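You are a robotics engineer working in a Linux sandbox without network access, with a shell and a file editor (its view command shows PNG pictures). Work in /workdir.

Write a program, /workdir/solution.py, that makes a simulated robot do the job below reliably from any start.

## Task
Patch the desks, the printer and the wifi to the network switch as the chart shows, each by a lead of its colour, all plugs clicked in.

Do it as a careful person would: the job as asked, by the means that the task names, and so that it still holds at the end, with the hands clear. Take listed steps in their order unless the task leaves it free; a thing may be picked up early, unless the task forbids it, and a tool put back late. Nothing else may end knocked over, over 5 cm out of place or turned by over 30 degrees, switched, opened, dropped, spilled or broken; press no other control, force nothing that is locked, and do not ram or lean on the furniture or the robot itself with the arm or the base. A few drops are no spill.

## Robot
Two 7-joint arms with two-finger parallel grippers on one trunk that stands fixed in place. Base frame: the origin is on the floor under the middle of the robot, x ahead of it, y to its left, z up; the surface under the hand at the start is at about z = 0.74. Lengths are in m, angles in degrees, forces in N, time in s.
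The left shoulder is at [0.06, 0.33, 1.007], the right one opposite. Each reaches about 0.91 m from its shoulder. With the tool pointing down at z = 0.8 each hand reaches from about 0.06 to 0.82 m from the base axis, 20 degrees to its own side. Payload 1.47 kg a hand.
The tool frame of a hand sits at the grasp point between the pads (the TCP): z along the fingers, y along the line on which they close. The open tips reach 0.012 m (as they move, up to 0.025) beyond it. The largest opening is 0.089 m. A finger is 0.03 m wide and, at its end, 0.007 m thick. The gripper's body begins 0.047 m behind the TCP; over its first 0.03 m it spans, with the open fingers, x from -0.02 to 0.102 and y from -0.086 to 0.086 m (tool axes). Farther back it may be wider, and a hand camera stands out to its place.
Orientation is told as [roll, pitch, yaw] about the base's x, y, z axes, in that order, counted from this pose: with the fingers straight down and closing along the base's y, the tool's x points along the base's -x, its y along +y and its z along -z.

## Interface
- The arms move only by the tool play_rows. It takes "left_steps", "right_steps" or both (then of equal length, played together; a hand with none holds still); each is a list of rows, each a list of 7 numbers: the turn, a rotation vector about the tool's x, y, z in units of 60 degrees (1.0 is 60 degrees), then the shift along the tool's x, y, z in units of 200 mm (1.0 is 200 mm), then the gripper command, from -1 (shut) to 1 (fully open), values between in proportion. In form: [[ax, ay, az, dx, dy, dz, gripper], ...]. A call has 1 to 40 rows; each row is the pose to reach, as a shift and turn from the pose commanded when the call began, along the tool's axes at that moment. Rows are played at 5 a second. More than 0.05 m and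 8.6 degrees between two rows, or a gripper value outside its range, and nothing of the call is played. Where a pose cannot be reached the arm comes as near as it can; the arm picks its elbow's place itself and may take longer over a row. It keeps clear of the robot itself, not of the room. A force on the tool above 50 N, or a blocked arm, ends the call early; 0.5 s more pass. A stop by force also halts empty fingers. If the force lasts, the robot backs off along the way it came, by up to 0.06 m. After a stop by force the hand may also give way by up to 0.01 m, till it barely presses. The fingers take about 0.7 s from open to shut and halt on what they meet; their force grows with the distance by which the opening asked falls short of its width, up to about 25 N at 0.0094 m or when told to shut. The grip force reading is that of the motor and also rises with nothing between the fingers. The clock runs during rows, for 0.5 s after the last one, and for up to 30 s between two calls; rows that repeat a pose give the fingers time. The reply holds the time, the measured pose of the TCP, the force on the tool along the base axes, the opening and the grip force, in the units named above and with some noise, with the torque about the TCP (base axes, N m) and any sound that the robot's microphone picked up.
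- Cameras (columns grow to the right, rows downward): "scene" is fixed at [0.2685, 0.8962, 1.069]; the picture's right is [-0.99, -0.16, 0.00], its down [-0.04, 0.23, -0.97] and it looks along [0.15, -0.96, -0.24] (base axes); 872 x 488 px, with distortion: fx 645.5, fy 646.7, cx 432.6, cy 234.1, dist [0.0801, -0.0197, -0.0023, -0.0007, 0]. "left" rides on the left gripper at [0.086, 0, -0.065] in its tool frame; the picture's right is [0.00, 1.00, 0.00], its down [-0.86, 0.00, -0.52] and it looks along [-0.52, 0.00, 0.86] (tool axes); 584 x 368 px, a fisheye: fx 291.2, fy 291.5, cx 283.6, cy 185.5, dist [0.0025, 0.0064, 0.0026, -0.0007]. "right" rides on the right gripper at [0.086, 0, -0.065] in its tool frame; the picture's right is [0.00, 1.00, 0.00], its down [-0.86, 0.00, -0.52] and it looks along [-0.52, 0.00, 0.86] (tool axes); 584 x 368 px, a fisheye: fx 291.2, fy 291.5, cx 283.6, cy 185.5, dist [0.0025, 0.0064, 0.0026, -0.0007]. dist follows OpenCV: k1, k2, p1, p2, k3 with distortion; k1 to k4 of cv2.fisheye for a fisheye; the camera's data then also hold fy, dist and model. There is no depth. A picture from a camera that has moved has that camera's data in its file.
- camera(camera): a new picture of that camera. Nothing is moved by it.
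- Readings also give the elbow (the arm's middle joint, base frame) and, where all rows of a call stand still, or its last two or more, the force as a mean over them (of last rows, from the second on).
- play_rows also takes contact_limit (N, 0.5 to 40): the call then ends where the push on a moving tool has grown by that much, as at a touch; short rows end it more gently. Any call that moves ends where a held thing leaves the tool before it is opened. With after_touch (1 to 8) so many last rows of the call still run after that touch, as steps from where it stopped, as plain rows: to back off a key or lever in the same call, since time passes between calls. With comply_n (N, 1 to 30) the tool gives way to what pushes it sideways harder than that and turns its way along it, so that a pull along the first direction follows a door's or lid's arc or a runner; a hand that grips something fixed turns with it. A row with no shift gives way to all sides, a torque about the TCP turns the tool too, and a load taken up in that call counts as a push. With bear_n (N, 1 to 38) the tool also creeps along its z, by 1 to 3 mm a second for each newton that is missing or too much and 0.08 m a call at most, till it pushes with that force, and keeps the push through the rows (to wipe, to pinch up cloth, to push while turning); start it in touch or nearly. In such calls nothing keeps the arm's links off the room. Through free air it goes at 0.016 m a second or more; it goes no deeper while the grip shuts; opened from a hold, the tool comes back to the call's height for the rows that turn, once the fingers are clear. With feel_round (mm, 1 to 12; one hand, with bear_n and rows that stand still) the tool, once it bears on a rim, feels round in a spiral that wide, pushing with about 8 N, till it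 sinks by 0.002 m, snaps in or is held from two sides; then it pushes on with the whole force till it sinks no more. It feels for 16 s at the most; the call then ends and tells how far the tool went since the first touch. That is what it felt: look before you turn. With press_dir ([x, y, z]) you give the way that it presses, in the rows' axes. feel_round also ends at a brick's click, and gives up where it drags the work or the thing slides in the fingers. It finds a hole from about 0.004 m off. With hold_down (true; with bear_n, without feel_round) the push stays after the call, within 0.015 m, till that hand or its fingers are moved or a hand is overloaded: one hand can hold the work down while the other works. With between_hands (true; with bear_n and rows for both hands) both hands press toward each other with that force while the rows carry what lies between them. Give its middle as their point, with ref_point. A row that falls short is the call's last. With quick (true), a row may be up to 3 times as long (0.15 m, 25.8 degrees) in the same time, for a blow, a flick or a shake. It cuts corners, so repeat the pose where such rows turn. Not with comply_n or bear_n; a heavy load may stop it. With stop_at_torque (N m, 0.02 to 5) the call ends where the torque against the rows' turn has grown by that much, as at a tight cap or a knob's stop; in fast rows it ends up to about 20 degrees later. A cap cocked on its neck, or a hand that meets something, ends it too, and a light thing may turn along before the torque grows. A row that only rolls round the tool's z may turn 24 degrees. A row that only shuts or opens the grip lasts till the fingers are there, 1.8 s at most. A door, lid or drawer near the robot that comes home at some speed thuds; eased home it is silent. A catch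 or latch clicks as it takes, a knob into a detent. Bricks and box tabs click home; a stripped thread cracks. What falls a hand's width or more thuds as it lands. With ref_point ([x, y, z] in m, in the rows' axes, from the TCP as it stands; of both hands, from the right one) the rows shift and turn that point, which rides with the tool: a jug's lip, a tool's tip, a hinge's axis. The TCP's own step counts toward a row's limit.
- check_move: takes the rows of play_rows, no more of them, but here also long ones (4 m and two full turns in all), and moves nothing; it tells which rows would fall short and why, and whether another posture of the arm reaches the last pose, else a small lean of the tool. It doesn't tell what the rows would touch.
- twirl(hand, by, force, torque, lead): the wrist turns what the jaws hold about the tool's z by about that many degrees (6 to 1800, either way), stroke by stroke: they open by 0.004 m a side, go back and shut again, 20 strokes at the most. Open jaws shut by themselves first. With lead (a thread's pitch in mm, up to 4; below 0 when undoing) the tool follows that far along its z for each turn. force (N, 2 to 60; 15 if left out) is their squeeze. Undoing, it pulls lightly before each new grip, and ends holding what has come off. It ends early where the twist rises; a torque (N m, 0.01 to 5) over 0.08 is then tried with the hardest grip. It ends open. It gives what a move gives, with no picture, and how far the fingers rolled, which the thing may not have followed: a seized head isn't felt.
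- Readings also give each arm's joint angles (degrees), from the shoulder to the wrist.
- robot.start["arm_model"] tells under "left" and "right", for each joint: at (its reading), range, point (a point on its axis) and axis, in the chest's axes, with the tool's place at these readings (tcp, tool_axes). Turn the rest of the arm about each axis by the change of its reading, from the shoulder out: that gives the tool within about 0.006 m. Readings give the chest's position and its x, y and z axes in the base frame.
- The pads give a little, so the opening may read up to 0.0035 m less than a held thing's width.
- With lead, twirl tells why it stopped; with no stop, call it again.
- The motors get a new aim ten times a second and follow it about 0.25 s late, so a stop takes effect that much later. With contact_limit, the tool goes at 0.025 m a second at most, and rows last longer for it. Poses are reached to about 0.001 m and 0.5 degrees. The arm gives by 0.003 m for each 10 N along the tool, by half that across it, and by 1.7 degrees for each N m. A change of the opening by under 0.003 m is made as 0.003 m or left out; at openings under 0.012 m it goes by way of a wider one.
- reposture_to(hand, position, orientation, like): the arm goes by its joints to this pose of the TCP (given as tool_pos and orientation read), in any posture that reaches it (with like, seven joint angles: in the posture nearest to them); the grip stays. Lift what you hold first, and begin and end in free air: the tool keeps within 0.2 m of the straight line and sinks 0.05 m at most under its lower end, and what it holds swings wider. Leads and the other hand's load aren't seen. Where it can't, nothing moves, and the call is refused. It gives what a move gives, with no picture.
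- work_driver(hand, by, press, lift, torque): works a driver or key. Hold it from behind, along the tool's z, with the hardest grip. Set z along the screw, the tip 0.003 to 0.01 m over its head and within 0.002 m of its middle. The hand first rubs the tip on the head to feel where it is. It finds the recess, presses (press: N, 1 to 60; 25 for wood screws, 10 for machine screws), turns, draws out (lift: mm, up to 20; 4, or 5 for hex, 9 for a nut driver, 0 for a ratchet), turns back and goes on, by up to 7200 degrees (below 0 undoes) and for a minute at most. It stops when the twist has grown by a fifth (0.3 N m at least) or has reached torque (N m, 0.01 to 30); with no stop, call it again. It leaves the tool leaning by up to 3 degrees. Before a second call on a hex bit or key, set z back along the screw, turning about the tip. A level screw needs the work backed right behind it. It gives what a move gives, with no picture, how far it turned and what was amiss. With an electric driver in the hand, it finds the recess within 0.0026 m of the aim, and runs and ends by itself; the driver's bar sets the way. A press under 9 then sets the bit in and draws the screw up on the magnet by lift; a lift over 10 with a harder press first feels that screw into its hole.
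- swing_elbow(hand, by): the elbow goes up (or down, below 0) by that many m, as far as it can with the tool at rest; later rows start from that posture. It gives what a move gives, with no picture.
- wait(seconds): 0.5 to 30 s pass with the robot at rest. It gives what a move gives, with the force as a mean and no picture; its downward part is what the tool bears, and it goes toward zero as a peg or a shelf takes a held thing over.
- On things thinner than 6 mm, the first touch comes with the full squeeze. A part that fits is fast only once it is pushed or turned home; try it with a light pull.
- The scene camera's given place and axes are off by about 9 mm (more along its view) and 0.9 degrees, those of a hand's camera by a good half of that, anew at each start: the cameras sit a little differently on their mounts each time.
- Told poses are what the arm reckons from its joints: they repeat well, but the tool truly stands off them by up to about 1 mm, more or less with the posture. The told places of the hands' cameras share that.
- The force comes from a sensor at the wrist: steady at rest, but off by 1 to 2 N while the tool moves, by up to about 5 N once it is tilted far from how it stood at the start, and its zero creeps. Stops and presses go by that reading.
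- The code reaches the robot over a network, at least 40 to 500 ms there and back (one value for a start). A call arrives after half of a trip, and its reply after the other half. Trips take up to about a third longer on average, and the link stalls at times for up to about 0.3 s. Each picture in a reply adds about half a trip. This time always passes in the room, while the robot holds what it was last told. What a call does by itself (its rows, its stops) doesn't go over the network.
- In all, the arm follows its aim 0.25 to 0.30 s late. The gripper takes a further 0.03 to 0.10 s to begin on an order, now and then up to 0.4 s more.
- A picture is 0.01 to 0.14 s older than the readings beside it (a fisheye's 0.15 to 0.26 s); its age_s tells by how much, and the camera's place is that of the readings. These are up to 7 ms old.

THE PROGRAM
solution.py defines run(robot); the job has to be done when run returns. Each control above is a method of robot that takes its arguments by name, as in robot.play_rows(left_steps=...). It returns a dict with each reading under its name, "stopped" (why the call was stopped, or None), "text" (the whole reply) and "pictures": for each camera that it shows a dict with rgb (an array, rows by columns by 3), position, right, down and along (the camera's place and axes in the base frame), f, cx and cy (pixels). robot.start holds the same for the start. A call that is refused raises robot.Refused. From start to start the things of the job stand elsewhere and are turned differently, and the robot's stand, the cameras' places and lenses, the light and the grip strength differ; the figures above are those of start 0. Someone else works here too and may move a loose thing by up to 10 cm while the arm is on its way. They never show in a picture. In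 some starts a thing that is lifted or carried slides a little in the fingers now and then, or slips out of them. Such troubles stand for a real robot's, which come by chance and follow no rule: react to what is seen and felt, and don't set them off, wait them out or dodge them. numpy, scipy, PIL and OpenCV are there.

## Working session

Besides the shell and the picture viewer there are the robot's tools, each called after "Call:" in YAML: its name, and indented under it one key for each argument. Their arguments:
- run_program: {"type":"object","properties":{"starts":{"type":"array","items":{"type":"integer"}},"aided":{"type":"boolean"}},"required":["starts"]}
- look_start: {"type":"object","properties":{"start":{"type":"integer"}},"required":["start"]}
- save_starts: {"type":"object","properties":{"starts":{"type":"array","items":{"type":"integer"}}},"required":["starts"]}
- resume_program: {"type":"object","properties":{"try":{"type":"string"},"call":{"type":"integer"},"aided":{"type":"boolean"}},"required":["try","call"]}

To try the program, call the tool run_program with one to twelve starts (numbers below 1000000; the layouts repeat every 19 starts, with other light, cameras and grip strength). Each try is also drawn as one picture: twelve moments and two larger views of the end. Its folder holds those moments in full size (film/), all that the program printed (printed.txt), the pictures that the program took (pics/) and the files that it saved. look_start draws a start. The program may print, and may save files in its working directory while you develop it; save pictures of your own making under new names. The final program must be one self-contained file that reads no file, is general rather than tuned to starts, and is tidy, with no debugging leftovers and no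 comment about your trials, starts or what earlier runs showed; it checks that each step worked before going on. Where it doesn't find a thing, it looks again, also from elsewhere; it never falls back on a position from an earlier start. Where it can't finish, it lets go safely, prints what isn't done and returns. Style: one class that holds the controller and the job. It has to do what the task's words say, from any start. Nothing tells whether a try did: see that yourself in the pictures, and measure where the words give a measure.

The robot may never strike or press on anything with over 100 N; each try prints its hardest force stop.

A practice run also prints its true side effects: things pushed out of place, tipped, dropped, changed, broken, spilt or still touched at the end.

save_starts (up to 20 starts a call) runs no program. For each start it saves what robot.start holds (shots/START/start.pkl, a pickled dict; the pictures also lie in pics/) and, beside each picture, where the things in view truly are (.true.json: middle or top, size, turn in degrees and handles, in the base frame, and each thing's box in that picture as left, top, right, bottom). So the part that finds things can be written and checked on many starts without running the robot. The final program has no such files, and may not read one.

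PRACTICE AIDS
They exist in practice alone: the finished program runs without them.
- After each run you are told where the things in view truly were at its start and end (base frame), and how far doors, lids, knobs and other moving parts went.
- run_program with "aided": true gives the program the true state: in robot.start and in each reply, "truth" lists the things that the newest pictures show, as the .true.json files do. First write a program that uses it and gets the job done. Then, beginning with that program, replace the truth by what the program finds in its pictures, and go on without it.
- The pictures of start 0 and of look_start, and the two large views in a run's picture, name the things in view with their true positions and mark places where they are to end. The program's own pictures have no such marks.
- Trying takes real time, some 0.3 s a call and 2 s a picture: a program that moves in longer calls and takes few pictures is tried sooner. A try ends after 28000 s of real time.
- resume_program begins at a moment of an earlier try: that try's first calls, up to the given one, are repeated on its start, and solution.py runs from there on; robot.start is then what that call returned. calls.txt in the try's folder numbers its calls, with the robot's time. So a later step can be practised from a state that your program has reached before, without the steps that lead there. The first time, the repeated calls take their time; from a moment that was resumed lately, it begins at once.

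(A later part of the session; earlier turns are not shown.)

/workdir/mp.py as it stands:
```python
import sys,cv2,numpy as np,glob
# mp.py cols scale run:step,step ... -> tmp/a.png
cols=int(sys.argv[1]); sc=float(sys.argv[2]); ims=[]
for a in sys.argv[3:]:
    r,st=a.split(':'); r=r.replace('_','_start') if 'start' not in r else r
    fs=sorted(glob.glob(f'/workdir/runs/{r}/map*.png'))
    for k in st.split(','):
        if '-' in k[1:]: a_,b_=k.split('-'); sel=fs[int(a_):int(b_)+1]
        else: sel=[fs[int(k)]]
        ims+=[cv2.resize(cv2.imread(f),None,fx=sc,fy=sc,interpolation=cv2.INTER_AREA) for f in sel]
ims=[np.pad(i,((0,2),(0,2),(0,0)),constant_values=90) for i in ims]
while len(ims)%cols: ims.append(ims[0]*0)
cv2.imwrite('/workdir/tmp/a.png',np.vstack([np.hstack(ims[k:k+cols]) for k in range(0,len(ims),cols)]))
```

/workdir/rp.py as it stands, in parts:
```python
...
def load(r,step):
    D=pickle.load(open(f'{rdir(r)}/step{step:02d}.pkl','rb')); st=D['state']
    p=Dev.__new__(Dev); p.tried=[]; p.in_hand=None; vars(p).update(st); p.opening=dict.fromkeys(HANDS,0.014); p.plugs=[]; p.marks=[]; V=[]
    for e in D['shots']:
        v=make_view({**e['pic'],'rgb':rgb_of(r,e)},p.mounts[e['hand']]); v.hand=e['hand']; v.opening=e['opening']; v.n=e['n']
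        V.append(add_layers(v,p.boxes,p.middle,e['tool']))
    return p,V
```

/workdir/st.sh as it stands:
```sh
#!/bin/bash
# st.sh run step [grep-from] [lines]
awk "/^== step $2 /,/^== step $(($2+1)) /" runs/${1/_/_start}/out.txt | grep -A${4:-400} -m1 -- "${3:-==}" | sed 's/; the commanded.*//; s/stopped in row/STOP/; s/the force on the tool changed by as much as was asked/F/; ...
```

View /workdir/tmp/a.png

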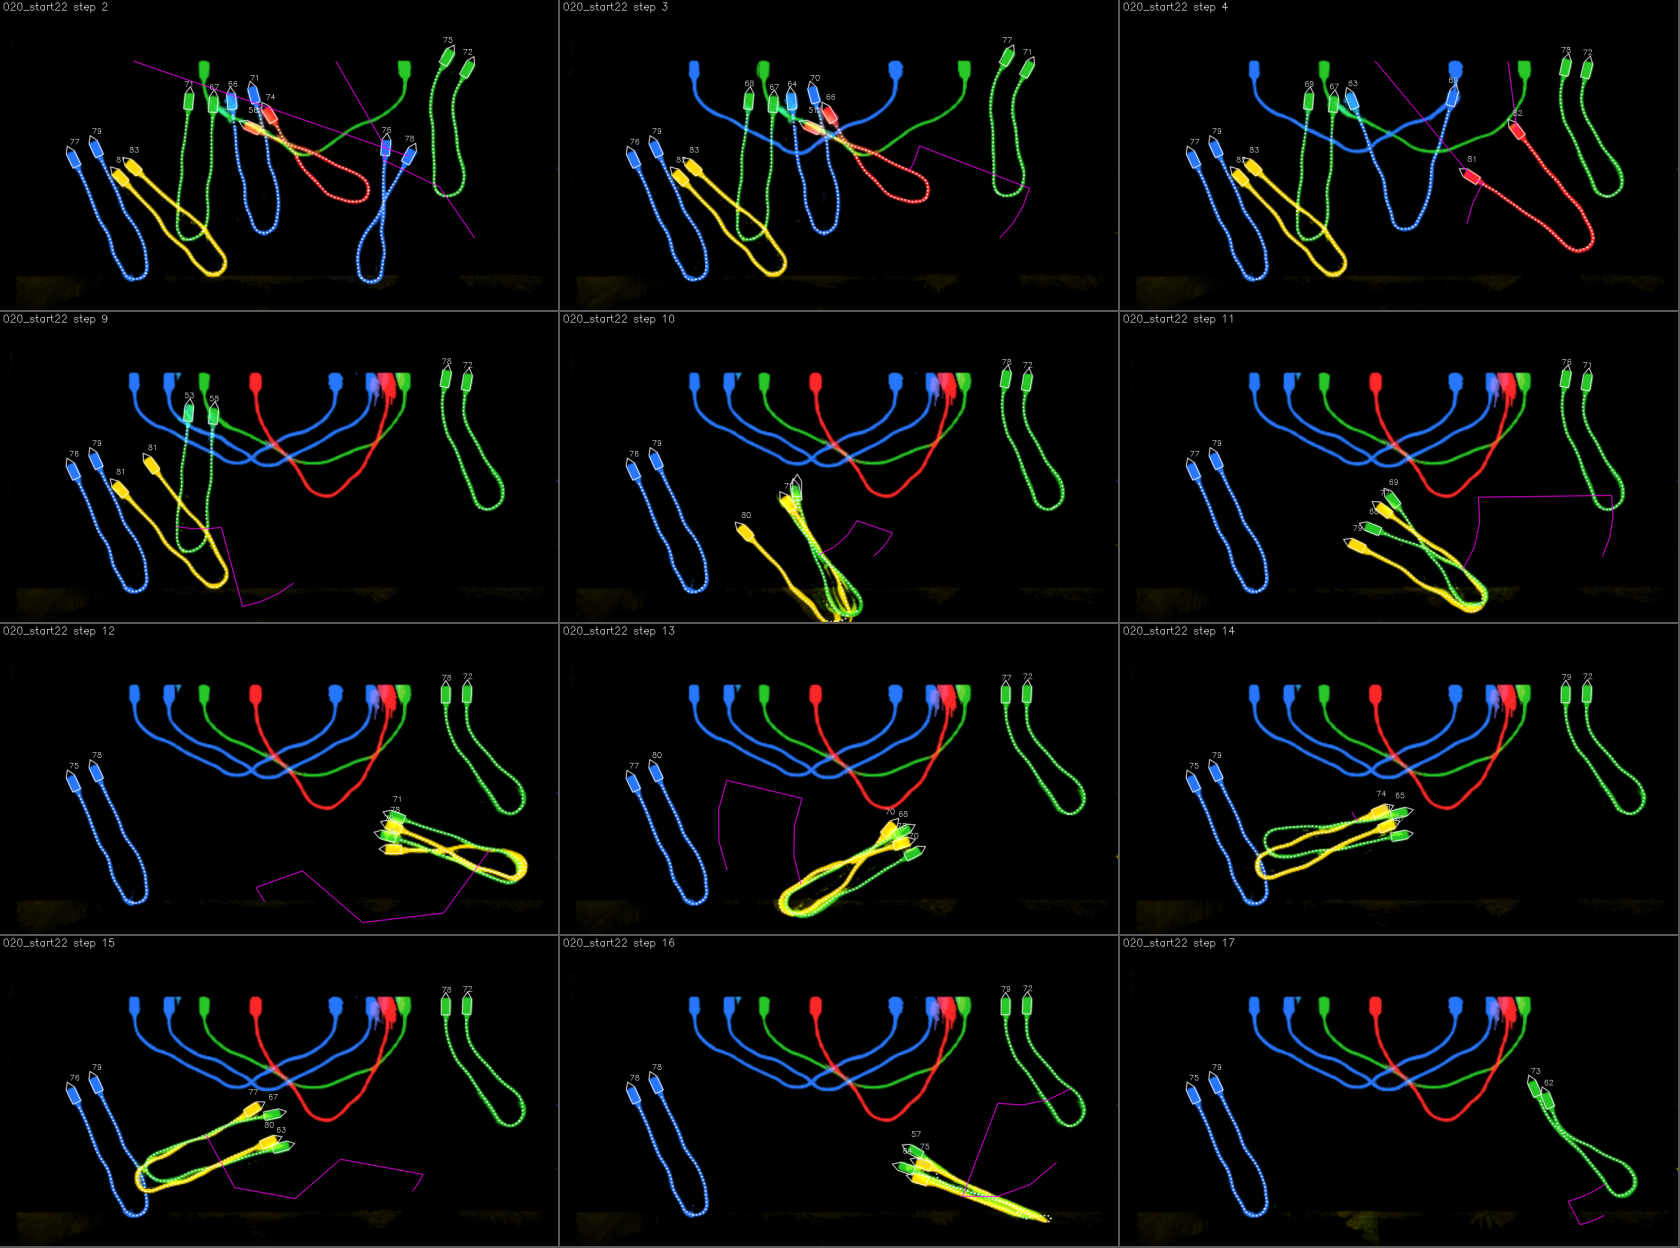

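```bash
cd /workdir; ./st.sh 020_22 9 "lead" 6; python3 mp.py 3 0.62 020_27:6,8,9,10,11,13,14,16,18,20,22,25
```

```text
lead green cost=-4.32 pickup=None job=False sure=True l:[0.5836 0.1946 0.7460 0.0 -0.7 -5.8]/0.53 r:[0.5787 0.1545 0.7461 0.0 -1.7 -6.1]/0.58
lead yellow cost=-3.00 pickup=None job=False sure=True l:[0.4604 0.3048 0.7471 0.0 0.4 43.2]/0.81 r:[0.4997 0.2543 0.7480 0.0 2.6 35.5]/0.81
lead blue cost=1.00 pickup=None job=False sure=True l:[0.4897 0.3807 0.7466 0.0 -1.6 25.3]/0.76 r:[0.5067 0.3442 0.7462 0.0 -1.7 24.6]/0.79
lead green cost=1.00 pickup=None job=False sure=True l:[0.6384 -0.2199 0.7466 0.0 -0.2 -10.7]/0.78 r:[0.6331 -0.2539 0.7459 0.0 -1.4 -10.1]/0.72
DRAG draw green {hold={hand=left pose=[0.4011 0.2139 0.7635 0.0 0.0 178.7] opening=0.0140 index=45 cost=0.5148} route=([0.4011 0.2139 0.8000 0.0 0.0 178.7],[0.3975 0.1903 0.8000 0.0 0.0 186.1],[0.3970 0.1657 0.8000 0.0 0.0 193.8],
#500 t=899.6 l n=20 p=[0.4036,0.2211,0.9021] o=[-0.1,0.7,171.3] F=[-0.2,-0.4,0.1] w=0.0144
#500 t=899.6 r n=20 p=[0.3628,-0.4124,1.0561] o=[0.0,0.4,-57.2] F=[0.0,0.0,0.5] w=0.0136
```

View /workdir/tmp/a.png

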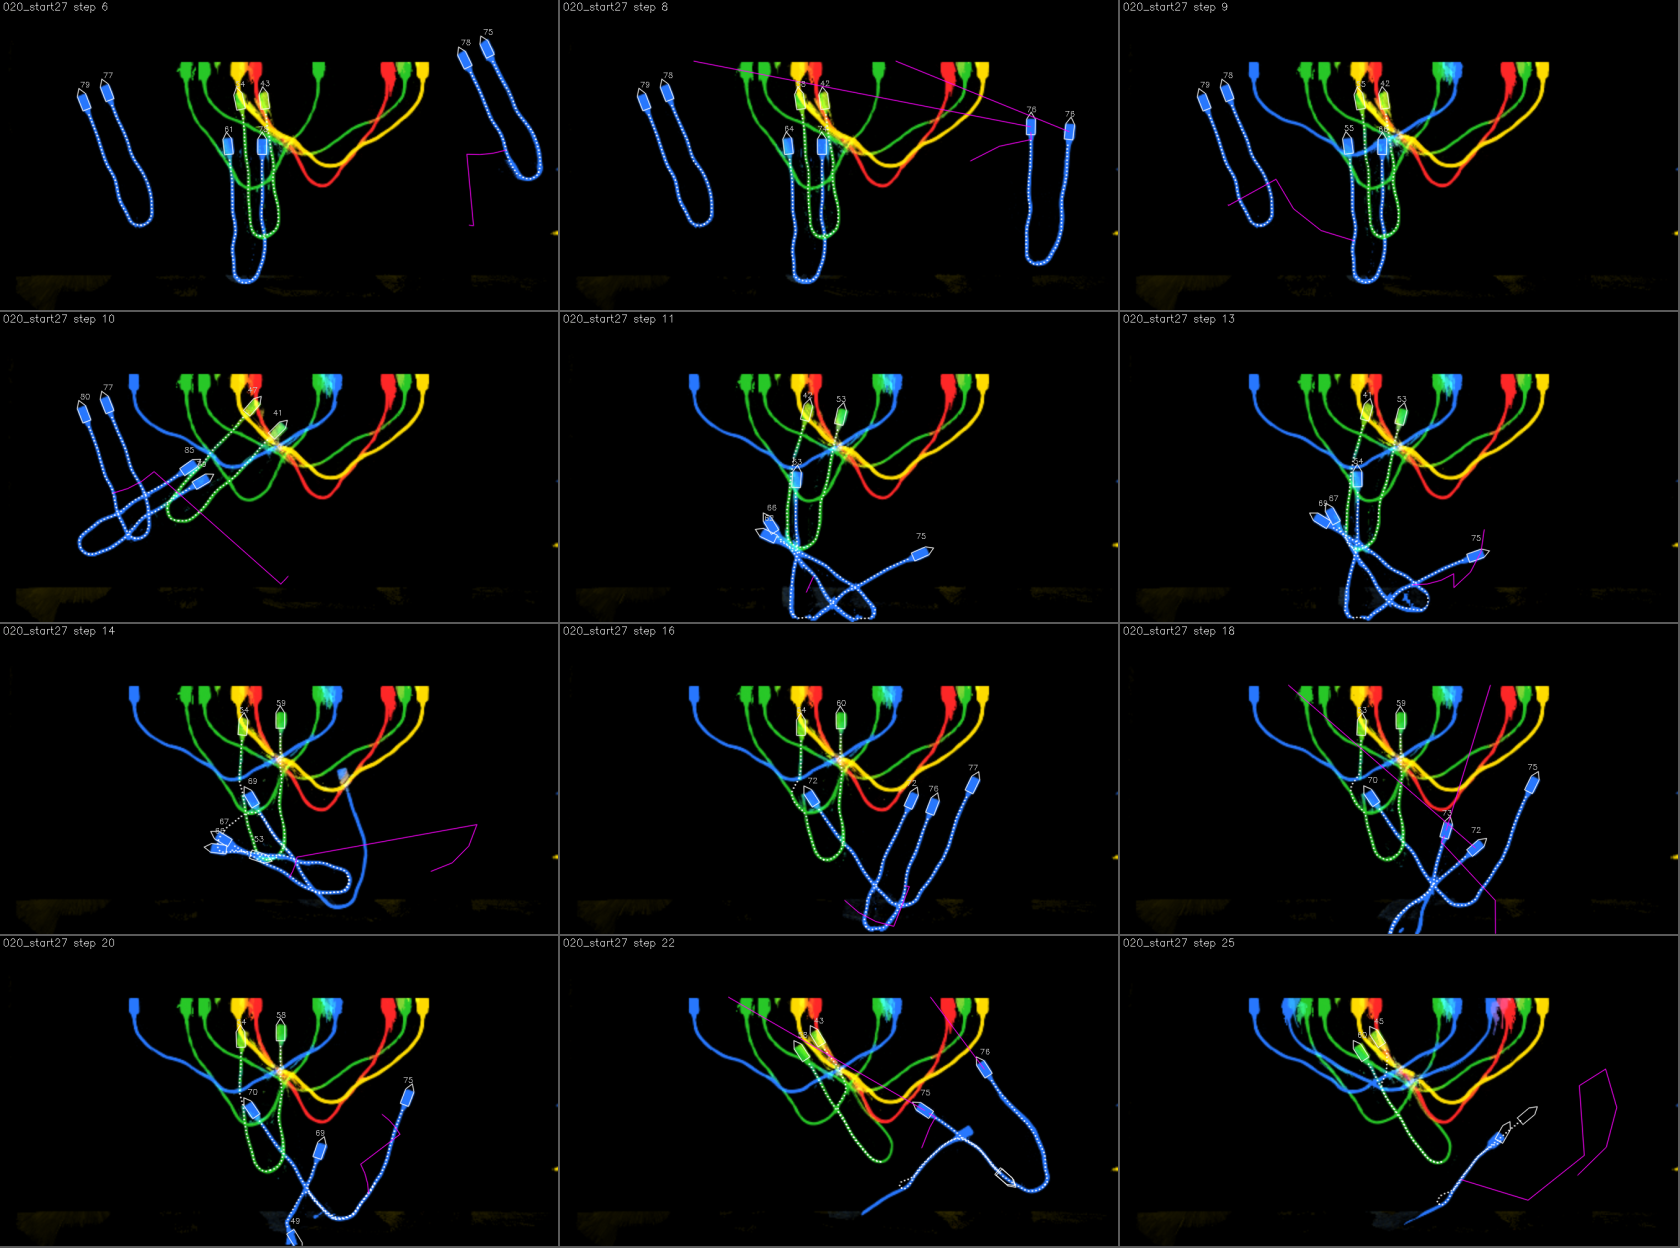

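```bash
cd /workdir && ls old old/src_011; grep -n "def " old/src_011/e_job.py | cut -c1-140; sed -n '/def hand_over/,/^    def [a-gi-z]/p' old/src_011/e_job.py | head -60
```

```text
old:
src_011
src_012
src_015
src_019
src_020

old/src_011:
a_head.py
b_chart.py
c_leads.py
d_plan.py
e_job.py
z_dev.py
11:    def __init__(self, robot):
22:    def measured(self, hand):
27:    def force(self, hand):
30:    def width(self, hand):
33:    def row(self, hand, pose):
39:    def move(self, routes, step=0.045, hold=1, pressing=False, **limits):
65:    def go(self, hand, *route, **options):
68:    def grip(self, hand, opening):
72:    def at_height(self, pose, z):
75:    def carry(self, hand, *route):
85:    def rise(self, hand):
95:    def lower(self, hand, pose):
100:    def parking(self, hand):
103:    def gripper_clear(self, pose):
111:    def look(self, hand):
116:    def look_at_leads(self, hand):
119:    def camera_pose(self, centre, pitch, yaw=0.0):
123:    def find_boxes(self):
149:    def find_jobs(self):
164:    def survey(self, attempt):
180:    def port(self, job, kind):
183:    def seated_pose(self, job, kind):
187:    def check_seated(self, bench):
195:    def find_leads(self, bench, colour):
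209:    def ill_luck(self, pose):
212:    def stances(self, place, heading):
219:    def plan_grasp(self, bench, plug, port):
236:    def on_bench(self, place, edge):
241:    def plan_pull(self, bench, plug):
269:    def plan_spot(self, bench, plug, grasp, port):
284:    def next_task(self, bench, patient):
309:    def first_cost(self, bench, plug, port):
322:    def approach(self, hand, pose, opening):
332:    def take(self, hand, pose):
340:    def let_go(self, hand, opening):
344:    def pick(self, bench, plug, grasp):
365:    def bring(self, hand, *route):
369:    def put_down(self, hand, opening=0.024):
379:    def mouth_pose(self, grasp, held, job, kind):
387:    def push_home(self, hand, mouth, forward):
407:    def insert(self, grasp, held, job, kind):
423:    def pull_clear(self, bench, plug):
436:    def advance(self, bench, plug, job, kind):
457:    def patch(self):
470:    def run(self):
484:def run(robot):
```

```bash
cd /workdir && grep -n " r n=\|reposture\|ELBOW\|REFUSED\|== step" runs/020_start20/out.txt | head -60 | sed 's/F=\[[^]]*\] w=[0-9.]*//; s/cl=None//' | cut -c1-220; python3 - <<'E'
import pickle
s=pickle.load(open('/workdir/shots/0/start.pkl','rb'))
for h in ('left','right'):
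    m=s['arm_model'][h]; print(h, m if not isinstance(m,dict) else {k:v for k,v in m.items()})
E
```

```text
2:      #1 t=1.8 r n=6  p=[0.4198, -0.1208, 0.96] o=[0.0, -30.0, 0.1]  J=[65, -27, -28, 149, -50, 41, -108] ez=1.29
4:      #4 t=4.5 r n=8  p=[0.6088, 0.0239, 0.8944] o=[0.0, -30.0, 0.1]  J=[60, 28, -26, 105, -14, 26, -130] ez=1.24
6:      #7 t=6.8 r n=5  p=[0.6205, 0.0059, 0.8927] o=[0.3, -24.9, 21.7]  J=[38, 25, -8, 106, -2, 25, -168] ez=1.25
8:      #10 t=9.1 r n=7  p=[0.6193, 0.0241, 0.8914] o=[-0.4, -25.3, -14.9]  J=[58, 34, -26, 93, -9, 41, -120] ez=1.22
10:      #13 t=11.2 r n=6  p=[0.6591, 0.0167, 0.8953] o=[0.1, -4.9, -0.2]  J=[37, 47, -11, 62, 6, 68, -152] ez=1.17
12:      #16 t=15.7 r n=15  p=[0.3615, -0.4213, 1.0584] o=[0.1, 0.2, -59.9]  J=[22, -38, -28, 130, -17, 84, -119] ez=1.27
14:      #19 t=19.3 r n=2  p=[0.36, -0.42, 1.0606] o=[0.1, 0.1, -59.8]  J=[22, -38, -28, 130, -17, 84, -119] ez=1.27
17:== step 0 call 21 t=20.5 real=44 cpu=2 seated=0
19:      #22 t=21.5 r n=1  p=[0.36, -0.4199, 1.0605] o=[0.0, 0.1, -59.8]  J=[22, -38, -28, 130, -17, 84, -119] ez=1.27
21:      #23 t=24.5 r n=12  p=[0.3605, -0.4196, 1.0602] o=[0.0, -0.1, -60.1]  J=[22, -38, -28, 131, -17, 84, -119] ez=1.27
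22:      #24 t=26.6 reposture left J=[-14, -32, -2, 131, -1, 81, -136] p=[0.3603, 0.4201, 1.0602] None
23:      #25 t=28.1 reposture right J=[-14, -33, -2, 131, -1, 81, -136] p=[0.3602, -0.4194, 1.0601] None
25:      #26 t=31.3 r n=13  p=[0.6475, -0.1992, 0.9468] o=[0.0, 13.2, 0.1]  J=[6, 41, 10, 60, -3, 92, -166] ez=1.19
27:      #29 t=33.5 r n=6  p=[0.5407, -0.0993, 0.9748] o=[0.0, -5.9, -0.1]  J=[12, 8, 15, 108, -6, 60, -150] ez=1.29
29:      #32 t=35.9 r n=6  p=[0.5761, 0.0196, 0.9392] o=[0.2, 19.8, -0.1]  J=[26, 61, 17, 28, -3, 108, -144] ez=1.11
31:      #35 t=38.4 r n=7  p=[0.3887, 0.0212, 0.9565] o=[-0.1, 6.0, 0.3]  J=[26, 6, 20, 111, 2, 68, -135] ez=1.29
33:      #38 t=40.8 r n=7  p=[0.4322, -0.1588, 0.952] o=[-0.1, 9.9, 0.0]  J=[14, -3, 9, 122, 4, 71, -159] ez=1.30
46:      #41 t=51.1 r n=12  p=[0.3602, -0.4203, 1.0587] o=[-0.2, 0.1, -59.9]  J=[-7, -33, -7, 131, -4, 81, -133] ez=1.28
57:      #50 t=71.7 r n=16  p=[0.5481, 0.0049, 0.9012] o=[0.0, -0.3, 6.8]  J=[22, 27, 16, 92, -8, 61, -147] ez=1.24
58:      #52 t=73.3 r n=4  p=[0.5413, 0.0779, 0.9054] o=[-0.1, 0.2, 7.2]  J=[28, 36, 17, 78, -10, 68, -141] ez=1.21
59:      #54 t=75.2 r n=6  p=[0.5587, -0.0682, 0.9042] o=[0.1, 0.0, 7.0]  J=[14, 22, 16, 100, -7, 59, -155] ez=1.26
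60:      #56 t=76.8 r n=4  p=[0.6436, -0.0569, 0.9051] o=[0.1, 0.0, 7.0]  J=[15, 39, 15, 74, -10, 69, -157] ez=1.20
63:      #58 t=80.3 r n=3  p=[0.5464, 0.0064, 0.9005] o=[0.1, 0.0, 1.6]  J=[20, 28, 17, 92, -9, 61, -141] ez=1.24
64:      #59 t=82.5 r n=4  p=[0.5447, 0.0081, 0.8452] o=[0.1, 0.0, 1.6]  J=[21, 32, 17, 96, -11, 54, -140] ez=1.23
65:      #61 t=83.5 r n=1  p=[0.5456, 0.0071, 0.8294] o=[-0.3, -0.2, 1.1]  J=[21, 33, 16, 96, -12, 52, -139] ez=1.23
67:      #62 t=87.1 r n=15 cl=3 p=[0.5467, 0.0073, 0.7701] o=[0.1, -0.1, 1.6]  J=[23, 39, 14, 98, -12, 45, -139] ez=1.20
68:      #63 t=88.1 r n=1  p=[0.5457, 0.0068, 0.77] o=[0.1, -0.1, 1.6]  J=[23, 38, 14, 98, -12, 45, -139] ez=1.21
72:      #64 t=92.9 r n=6 cl=4 p=[0.5466, 0.0069, 0.8749] o=[0.0, 0.2, 1.6]  J=[21, 30, 17, 94, -10, 58, -141] ez=1.24
74:      #65 t=97.3 r n=5 cl=4 p=[0.5461, 0.0066, 0.9699] o=[0.0, 0.2, 1.6]  J=[20, 25, 18, 85, -8, 72, -142] ez=1.25
76:      #66 t=99.3 r n=7  p=[0.4529, -0.054, 0.9694] o=[0.1, 0.1, 0.0]  J=[16, 2, 20, 114, -1, 64, -144] ez=1.30
78:      #67 t=107.0 r n=9 cl=4 p=[0.5893, -0.0538, 0.8555] o=[0.3, -0.3, 0.0]  J=[17, 31, 13, 94, -8, 55, -148] ez=1.23
97:      #81 t=122.8 r n=1  p=[0.589, -0.054, 0.8556] o=[0.2, -0.2, 0.0]  J=[17, 31, 13, 94, -8, 55, -148] ez=1.23
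98:      #83 t=124.9 r n=2 cl=4 p=[0.6045, -0.0541, 0.8249] o=[-0.1, 0.0, -0.1]  J=[17, 36, 12, 91, -9, 54, -147] ez=1.21
99:      #84 t=126.7 r n=6 cl=3 p=[0.6038, -0.0537, 0.8035] o=[-0.3, 0.5, -0.1]  J=[17, 38, 12, 91, -10, 52, -147] ez=1.20
101:      #85 t=127.9 r n=3  p=[0.6088, -0.054, 0.8045] o=[0.4, 0.1, -0.1]  J=[17, 39, 12, 90, -9, 52, -148] ez=1.20
102:      #86 t=129.1 r n=3  p=[0.6182, -0.054, 0.8047] o=[-0.2, 0.4, -0.2]  J=[17, 41, 12, 87, -10, 54, -148] ez=1.20
103:      #87 t=129.9 r n=1  p=[0.6207, -0.0539, 0.8043] o=[-0.4, -0.2, -0.2]  J=[17, 41, 12, 87, -10, 53, -148] ez=1.19
104:      #88 t=130.7 r n=1  p=[0.6215, -0.0537, 0.8045] o=[-0.5, 0.0, -0.2]  J=[17, 41, 12, 86, -10, 54, -148] ez=1.19
105:      #89 t=131.5 r n=1  p=[0.6222, -0.054, 0.8045] o=[-0.4, 0.1, -0.1]  J=[17, 42, 12, 86, -10, 54, -148] ez=1.19
106:      #90 t=132.3 r n=1  p=[0.6228, -0.0538, 0.8044] o=[-0.6, 0.0, 0.2]  J=[17, 42, 12, 86, -10, 54, -148] ez=1.19
107:      #91 t=133.3 r n=2  p=[0.6257, -0.0539, 0.805] o=[-0.5, 2.1, 0.1]  J=[17, 43, 12, 82, -10, 58, -149] ez=1.18
108:      #92 t=134.6 r n=3  p=[0.6261, -0.0543, 0.803] o=[-0.3, -2.3, 0.3]  J=[17, 41, 12, 88, -11, 50, -147] ez=1.20 heard: snap
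111:      #93 t=135.3 r n=1  p=[0.6261, -0.0543, 0.803] o=[-0.3, -2.3, 0.3]  J=[17, 41, 12, 88, -12, 51, -147] ez=1.20
112:      #94 t=136.4 r n=1  p=[0.6254, -0.0545, 0.8031] o=[-0.3, -2.3, 0.2]  J=[17, 40, 12, 88, -12, 50, -147] ez=1.20
113:      #95 t=139.0 r n=3 cl=4 p=[0.6253, -0.0543, 0.8552] o=[-0.3, -2.3, 0.2]  J=[16, 36, 13, 86, -11, 57, -148] ez=1.21
117:== step 1 call 95 t=139.0 real=312 cpu=10 seated=2
119:      #96 t=140.4 r n=1  p=[0.6261, -0.0541, 0.9] o=[-0.3, -2.4, 0.3]  J=[16, 34, 14, 83, -10, 63, -148] ez=1.22
121:      #97 t=143.8 r n=14  p=[0.3605, -0.4193, 1.0628] o=[-0.4, 0.0, -60.0]  J=[-8, -32, -6, 130, -4, 82, -133] ez=1.28
123:      #98 t=147.0 r n=13  p=[0.6482, -0.1991, 0.9477] o=[-0.1, 12.9, 0.0]  J=[9, 41, 4, 60, 0, 92, -167] ez=1.19
125:      #101 t=149.2 r n=6  p=[0.541, -0.0993, 0.9743] o=[-0.1, -6.1, -0.1]  J=[18, 8, 9, 108, -5, 59, -151] ez=1.29
127:      #104 t=152.3 r n=6  p=[0.5758, 0.02, 0.9393] o=[0.2, 19.9, -0.2]  J=[25, 64, 22, 24, -8, 110, -143] ez=1.09
129:      #107 t=154.9 r n=7  p=[0.3903, 0.0205, 0.9573] o=[0.2, 6.3, 0.4]  J=[15, 7, 31, 110, 1, 68, -135] ez=1.29
131:      #110 t=157.2 r n=7  p=[0.4319, -0.159, 0.9517] o=[-0.3, 9.9, 0.0]  J=[3, -4, 19, 122, 5, 71, -160] ez=1.30
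143:      #113 t=170.2 r n=18  p=[0.3593, -0.421, 1.0596] o=[0.1, 0.0, -60.0]  J=[-18, -33, 1, 131, 0, 81, -137] ez=1.28
154:      #122 t=191.1 r n=15  p=[0.5572, -0.2071, 0.9003] o=[0.2, -8.0, 15.5]  J=[119, -51, -90, 118, -59, 67, -143] ez=1.19
155:      #124 t=192.8 r n=5  p=[0.683, -0.1724, 0.9051] o=[-0.2, 0.1, 15.6]  J=[156, -60, -108, 71, -56, 85, -156] ez=1.14
156:      #125 t=194.3 ELBOW J=[173, -42, -147, 73, -23, 71, -170] e=[0.29, -0.331, 1.1961] None
157:      #127 t=196.3 r n=6  p=[0.5406, -0.1354, 0.9047] o=[0.2, 0.0, 15.6]  J=[144, -28, -114, 110, -29, 61, -153] ez=1.26
158:      #129 t=197.8 r n=4  p=[0.5193, -0.2182, 0.9049] o=[-0.2, -0.1, 15.6]  J=[119, -22, -100, 121, -26, 58, -163] ez=1.28
161:      #131 t=200.4 r n=2  p=[0.5529, -0.2053, 0.9006] o=[-0.1, -7.9, 11.7]  J=[124, -23, -105, 121, -31, 48, -156] ez=1.27
left {'at': [39.94, -11.6, -13.15, 120.42, -2.81, 70.96, -152.07], 'range': [[-175.0, 175.0], [-116.0, 118.0], [-175.0, 175.0], [-3.0, 181.0], [-175.0, 175.0], [-95.0, 178.0], [-175.0, 175.0]], 'point': [[0.06, 0.33, 0.0], [0.06, 0.33, 0.0], [0.0148, 0.3678, 0.287], [0.0609, 0.3448, 0.2973], [0.3709, 0.1845, 0.2584], [0.3709, 0.1845, 0.2584], [0.438, 0.149, 0.1613]], 'axis': [[0.0, 0.0, -1.0], [0.6419, 0.7668, 0.0], [0.1541, -0.129, -0.9796], [0.4543, 0.8897, -0.0457], [-0.8347, 0.443, 0.3272], [0.469, 0.8832, 0.0006], [0.0006, -0.001, 1.0]], 'slides': [False, False, False, False, False, False, False], 'tcp': [0.4379, 0.1491, 0.0115], 'tool_axes': [[-1.0, 0.0006, 0.0006], [0.0006, 1.0, 0.001], [-0.0006, 0.001, -1.0]]}
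right {'at': [63.09, -31.45, -24.81, 121.81, -12.7, 87.32, -137.86], 'range': [[-175.0, 175.0], [-116.0, 118.0], [-175.0, 175.0], [-3.0, 181.0], [-175.0, 175.0], [-95.0, 178.0], [-175.0, 175.0]], 'point': [[0.06, -0.33, 0.0], [0.06, -0.33, 0.0], [-0.0092, -0.4663, 0.25], [0.0289, -0.44, 0.2748], [0.2964, -0.2205, 0.3342], [0.2964, -0.2205, 0.3342], [0.3528, -0.1696, 0.2371]], 'axis': [[0.0, 0.0, 1.0], [-0.8917, 0.4526, 0.0], [-0.2361, -0.4652, 0.8531], [-0.6474, 0.73, 0.2189], [0.7402, 0.6707, -0.0473], [-0.6715, 0.741, -0.0008], [0.0001, -0.0009, -1.0]], 'slides': [False, False, False, False, False, False, False], 'tcp': [0.3528, -0.1697, 0.0873], 'tool_axes': [[-1.0, -0.0006, -0.0001], [-0.0006, 1.0, -0.0009], [0.0001, -0.0009, -1.0]]}
```

```bash
cd /workdir && grep -n "reposture\|ELBOW\|REFUSED\|== step\|leant\|blocked" runs/020_start20/out.txt | sed 's/F=\[[^]]*\] w=[0-9.]*//; s/cl=None//; s/  */ /g' | cut -c1-190 | head -70; grep -c "" runs/020_start*/out.txt; grep -h "out of reach" runs/020_start36/out.txt | sed 's/F=\[[^]]*\] w=[0-9.]*//; s/cl=None//; s/  */ /g' | cut -c1-250 | head -8
```

```text
17:== step 0 call 21 t=20.5 real=44 cpu=2 seated=0
22: #24 t=26.6 reposture left J=[-14, -32, -2, 131, -1, 81, -136] p=[0.3603, 0.4201, 1.0602] None
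23: #25 t=28.1 reposture right J=[-14, -33, -2, 131, -1, 81, -136] p=[0.3602, -0.4194, 1.0601] None
117:== step 1 call 95 t=139.0 real=312 cpu=10 seated=2
156: #125 t=194.3 ELBOW J=[173, -42, -147, 73, -23, 71, -170] e=[0.29, -0.331, 1.1961] None
165: #135 t=206.6 r n=16 cl=3 p=[0.555, -0.205, 0.7715] o=[0.1, -8.5, 12.1] J=[142, -35, -128, 124, -51, 34, -142] ez=1.23 the right forearm leant on something, up to 11 N
166: #136 t=207.8 r n=1 p=[0.5543, -0.2054, 0.7709] o=[0.0, -8.3, 12.1] J=[142, -35, -128, 124, -51, 34, -142] ez=1.23 the right forearm leant on something, up to 11 N
170: #137 t=212.5 r n=6 cl=4 p=[0.5537, -0.2054, 0.8729] o=[0.1, -8.1, 12.1] J=[128, -24, -111, 123, -34, 44, -154] ez=1.27 the right forearm leant on something, up to 9 N
203:== step 2 call 156 t=265.8 real=611 cpu=21 seated=2
208: #159 t=271.4 ELBOW J=[52, -53, -43, 128, -33, 95, -100] e=[-0.0421, -0.517, 1.214] None
209: #160 t=273.7 reposture left J=[-14, -32, -2, 131, -1, 81, -136] p=[0.3597, 0.4195, 1.0599] None
210: #161 t=275.8 reposture right J=[-14, -32, -2, 131, -1, 81, -136] p=[0.3599, -0.4199, 1.06] None
314:== step 3 call 242 t=415.4 real=953 cpu=32 seated=2
319: #245 t=421.9 reposture left J=[-15, -32, -2, 131, -1, 81, -136] p=[0.3604, 0.4203, 1.0592] None
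320: #246 t=427.9 reposture right J=[-14, -32, -2, 131, -1, 81, -136] p=[0.3601, -0.4203, 1.06] None
413:== step 4 call 316 t=533.7 real=1234 cpu=41 seated=4
418: #319 t=540.9 reposture left J=[-14, -32, -2, 131, -1, 81, -136] p=[0.3599, 0.4199, 1.0593] None
419: #320 t=542.4 reposture right J=[-14, -33, -2, 131, -1, 81, -135] p=[0.3597, -0.4197, 1.0598] None
461:== step 5 call 352 t=610.1 real=1484 cpu=47 seated=4
466: #355 t=615.9 reposture right J=[-14, -32, -2, 131, -1, 81, -136] p=[0.3603, -0.4202, 1.0596] None
492:== step 6 call 371 t=634.0 real=1522 cpu=53 seated=4
606:== step 7 call 454 t=752.2 real=1850 cpu=61 seated=6
611: #457 t=758.3 reposture right J=[-14, -32, -2, 131, -1, 81, -136] p=[0.3596, -0.4199, 1.0601] None
632:== step 8 call 473 t=775.8 real=1890 cpu=67 seated=6
677:== step 9 call 505 t=820.2 real=1968 cpu=73 seated=6
682: #508 t=829.7 reposture left J=[-15, -32, -1, 131, -1, 81, -136] p=[0.3599, 0.4201, 1.0599] None
726:== step 10 call 542 t=882.0 real=2076 cpu=79 seated=6
820:== step 11 call 611 t=988.9 real=2322 cpu=86 seated=8
825: #614 t=996.0 reposture left J=[-15, -32, -2, 131, -1, 81, -136] p=[0.3608, 0.4205, 1.0593] None
826: #615 t=997.4 reposture right J=[-14, -33, -2, 131, -1, 81, -136] p=[0.3599, -0.4198, 1.0603] None
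869:== step 12 call 649 t=1062.0 real=2498 cpu=91 seated=8
876: #653 t=1070.1 reposture left J=[-14, -32, -2, 131, -1, 81, -136] p=[0.3607, 0.42, 1.0603] None
896:== step 13 call 669 t=1087.3 real=2535 cpu=96 seated=8
993:== step 14 call 741 t=1197.0 real=2785 cpu=102 seated=10
998: #744 t=1203.8 reposture left J=[-14, -32, -2, 131, -1, 81, -136] p=[0.3603, 0.4197, 1.0601] None
999: #745 t=1207.3 reposture right J=[-14, -32, -2, 131, -1, 81, -136] p=[0.3599, -0.4198, 1.06] None
1025:== step 15 call 766 t=1240.8 real=2837 cpu=106 seated=10
1030: #769 t=1246.7 reposture right J=[-14, -32, -2, 131, -1, 81, -136] p=[0.3603, -0.4202, 1.0599] None
1069:== step 16 call 801 t=1308.3 real=2967 cpu=110 seated=10
1076: #805 t=1317.4 reposture left J=[-15, -32, -2, 131, -1, 81, -136] p=[0.3602, 0.4199, 1.0603] None
1116:== step 17 call 835 t=1364.6 real=3055 cpu=114 seated=10
1121: #838 t=1372.0 reposture right J=[-14, -32, -2, 131, -1, 81, -135] p=[0.3605, -0.4201, 1.0595] None
1162:== step 18 call 872 t=1427.0 real=3177 cpu=118 seated=10
1167: #875 t=1433.2 reposture left J=[-14, -32, -2, 131, -1, 81, -136] p=[0.3603, 0.4199, 1.0596] None
1168: #876 t=1437.0 reposture right J=[-15, -32, -2, 131, -1, 81, -136] p=[0.3603, -0.4204, 1.0601] None
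1255:== step 19 call 944 t=1546.8 real=3474 cpu=123 seated=12
1260: #947 t=1555.8 reposture left J=[-14, -32, -2, 131, -1, 82, -136] p=[0.3603, 0.4194, 1.0601] None
1261: #948 t=1557.3 reposture right J=[-14, -33, -2, 131, -1, 81, -135] p=[0.36, -0.4196, 1.0601] None
1299:== step 20 call 977 t=1602.1 real=3568 cpu=127 seated=12
1303: #979 t=1604.8 r n=19 p=[0.3352, 0.1663, 0.9243] o=[43.7, -0.5, 51.3] J=[-10, 101, 108, 98, -64, 82, -142] ez=0.97 the right forearm leant on something, up to 71 N stopped in row 4 (rig
1305: #980 t=1606.8 r n=7 p=[0.3363, 0.1659, 0.9743] o=[43.7, -0.5, 51.3] J=[-8, 97, 112, 95, -60, 85, -140] ez=0.99 the right forearm leant on something, up to 37 N
1306: #981 t=1608.2 ELBOW J=[-14, 62, 87, 99, -22, 63, -161] e=[0.3249, -0.3422, 1.141] None
1309: #983 t=1615.9 reposture right J=[-14, -32, -2, 131, -1, 81, -136] p=[0.3605, -0.4202, 1.0607] None
1326: #1000 t=1640.9 ELBOW J=[-165, 36, 157, 131, -13, 83, -122] e=[-0.0619, -0.3829, 1.273] None
1350:== step 21 call 1018 t=1687.3 real=3733 cpu=132 seated=12
1357: #1022 t=1696.1 reposture left J=[-14, -33, -2, 131, -1, 81, -136] p=[0.36, 0.4195, 1.06] None
1358: #1023 t=1700.2 reposture right J=[-14, -32, -2, 131, -1, 81, -136] p=[0.3598, -0.4202, 1.0602] None
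1398:== step 22 call 1057 t=1763.5 real=3885 cpu=136 seated=12
1449:== step 23 call 1100 t=1835.9 real=4018 cpu=143 seated=12
1454: #1103 t=1841.3 reposture right J=[-14, -32, -2, 131, -1, 81, -136] p=[0.3601, -0.4201, 1.0595] None
1494:== step 24 call 1137 t=1891.1 real=4107 cpu=147 seated=12
1499: #1140 t=1897.9 reposture right J=[-14, -32, -2, 131, -1, 81, -136] p=[0.36, -0.4199, 1.0596] None
1520:== step 25 call 1156 t=1916.7 real=4141 cpu=151 seated=12
1604:== step 26 call 1218 t=2031.9 real=4383 cpu=157 seated=12
1609: #1221 t=2037.9 ELBOW J=[40, -46, -38, 129, -26, 90, -108] e=[-0.0571, -0.472, 1.241] None
1610: #1222 t=2039.4 reposture left J=[-14, -32, -2, 131, -1, 81, -136] p=[0.3604, 0.4201, 1.0598] None
1611: #1223 t=2041.3 reposture right J=[-14, -32, -2, 131, -1, 81, -136] p=[0.3604, -0.4196, 1.0599] None
runs/020_start20/out.txt:1635
runs/020_start22/out.txt:1441
runs/020_start24/out.txt:1396
runs/020_start27/out.txt:1530
runs/020_start30/out.txt:1163
runs/020_start36/out.txt:1305
 #25 t=30.4 r n=13 p=[0.6885, -0.2572, 0.945] o=[0.1, 13.3, -5.0] J=[3, 55, 7, 36, -3, 102, -168] ez=1.13 left hand out of reach, approached as far as the arm can: row 11 (row 11: the arm is stretched; short by 0.004 m and 0.0 degrees)
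 #32 t=36.2 r n=6 p=[0.6218, -0.0469, 0.9437] o=[-0.2, 16.3, -0.1] J=[20, 60, 14, 28, -4, 107, -152] ez=1.11 right hand out of reach, approached as far as the arm can: row 4 (row 4: the arm is stretched; short by 0.018 m and 4.0 degrees)
 #105 t=158.1 r n=6 p=[0.6222, -0.0473, 0.944] o=[0.0, 16.3, 0.1] J=[21, 60, 11, 28, -2, 107, -153] ez=1.11 right hand out of reach, approached as far as the arm can: row 4 (row 4: the arm is stretched; short by 0.019 m and 4.0 degrees)
 #144 t=231.5 r n=6 p=[0.6227, -0.0462, 0.9435] o=[0.0, 16.4, -0.1] J=[22, 63, 9, 22, -1, 110, -153] ez=1.09 right hand out of reach, approached as far as the arm can: row 4 (row 4: the arm is stretched; short by 0.018 m and 4.0 degrees)
 #217 t=355.0 r n=6 p=[0.6218, -0.0454, 0.9427] o=[-0.1, 16.4, 0.0] J=[19, 61, 22, 27, -12, 108, -150] ez=1.11 right hand out of reach, approached as far as the arm can: row 4 (row 4: the arm is stretched; short by 0.018 m and 4.0 degrees)
 #254 t=429.6 r n=6 p=[0.6224, -0.0459, 0.9435] o=[0.0, 16.4, 0.0] J=[20, 64, 20, 21, -10, 110, -151] ez=1.09 right hand out of reach, approached as far as the arm can: row 4 (row 4: the arm is stretched; short by 0.018 m and 4.0 degrees)
 #281 t=475.6 r n=6 p=[0.6636, -0.2276, 0.9556] o=[0.3, 8.3, -3.5] J=[0, 38, 15, 64, -7, 86, -163] ez=1.21 left hand out of reach, approached as far as the arm can: row 1 (row 1: joint 4 at its end (1 is at the shoulder); short by 0.018 m and 3.0 deg
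 #284 t=477.0 r n=8 p=[0.6574, -0.1946, 0.9527] o=[0.1, 9.9, -2.6] J=[2, 40, 16, 62, -7, 89, -161] ez=1.20 left hand out of reach, approached as far as the arm can: row 1 (row 1: joint 4 at its end (1 is at the shoulder); short by 0.021 m and 2.0 deg
```

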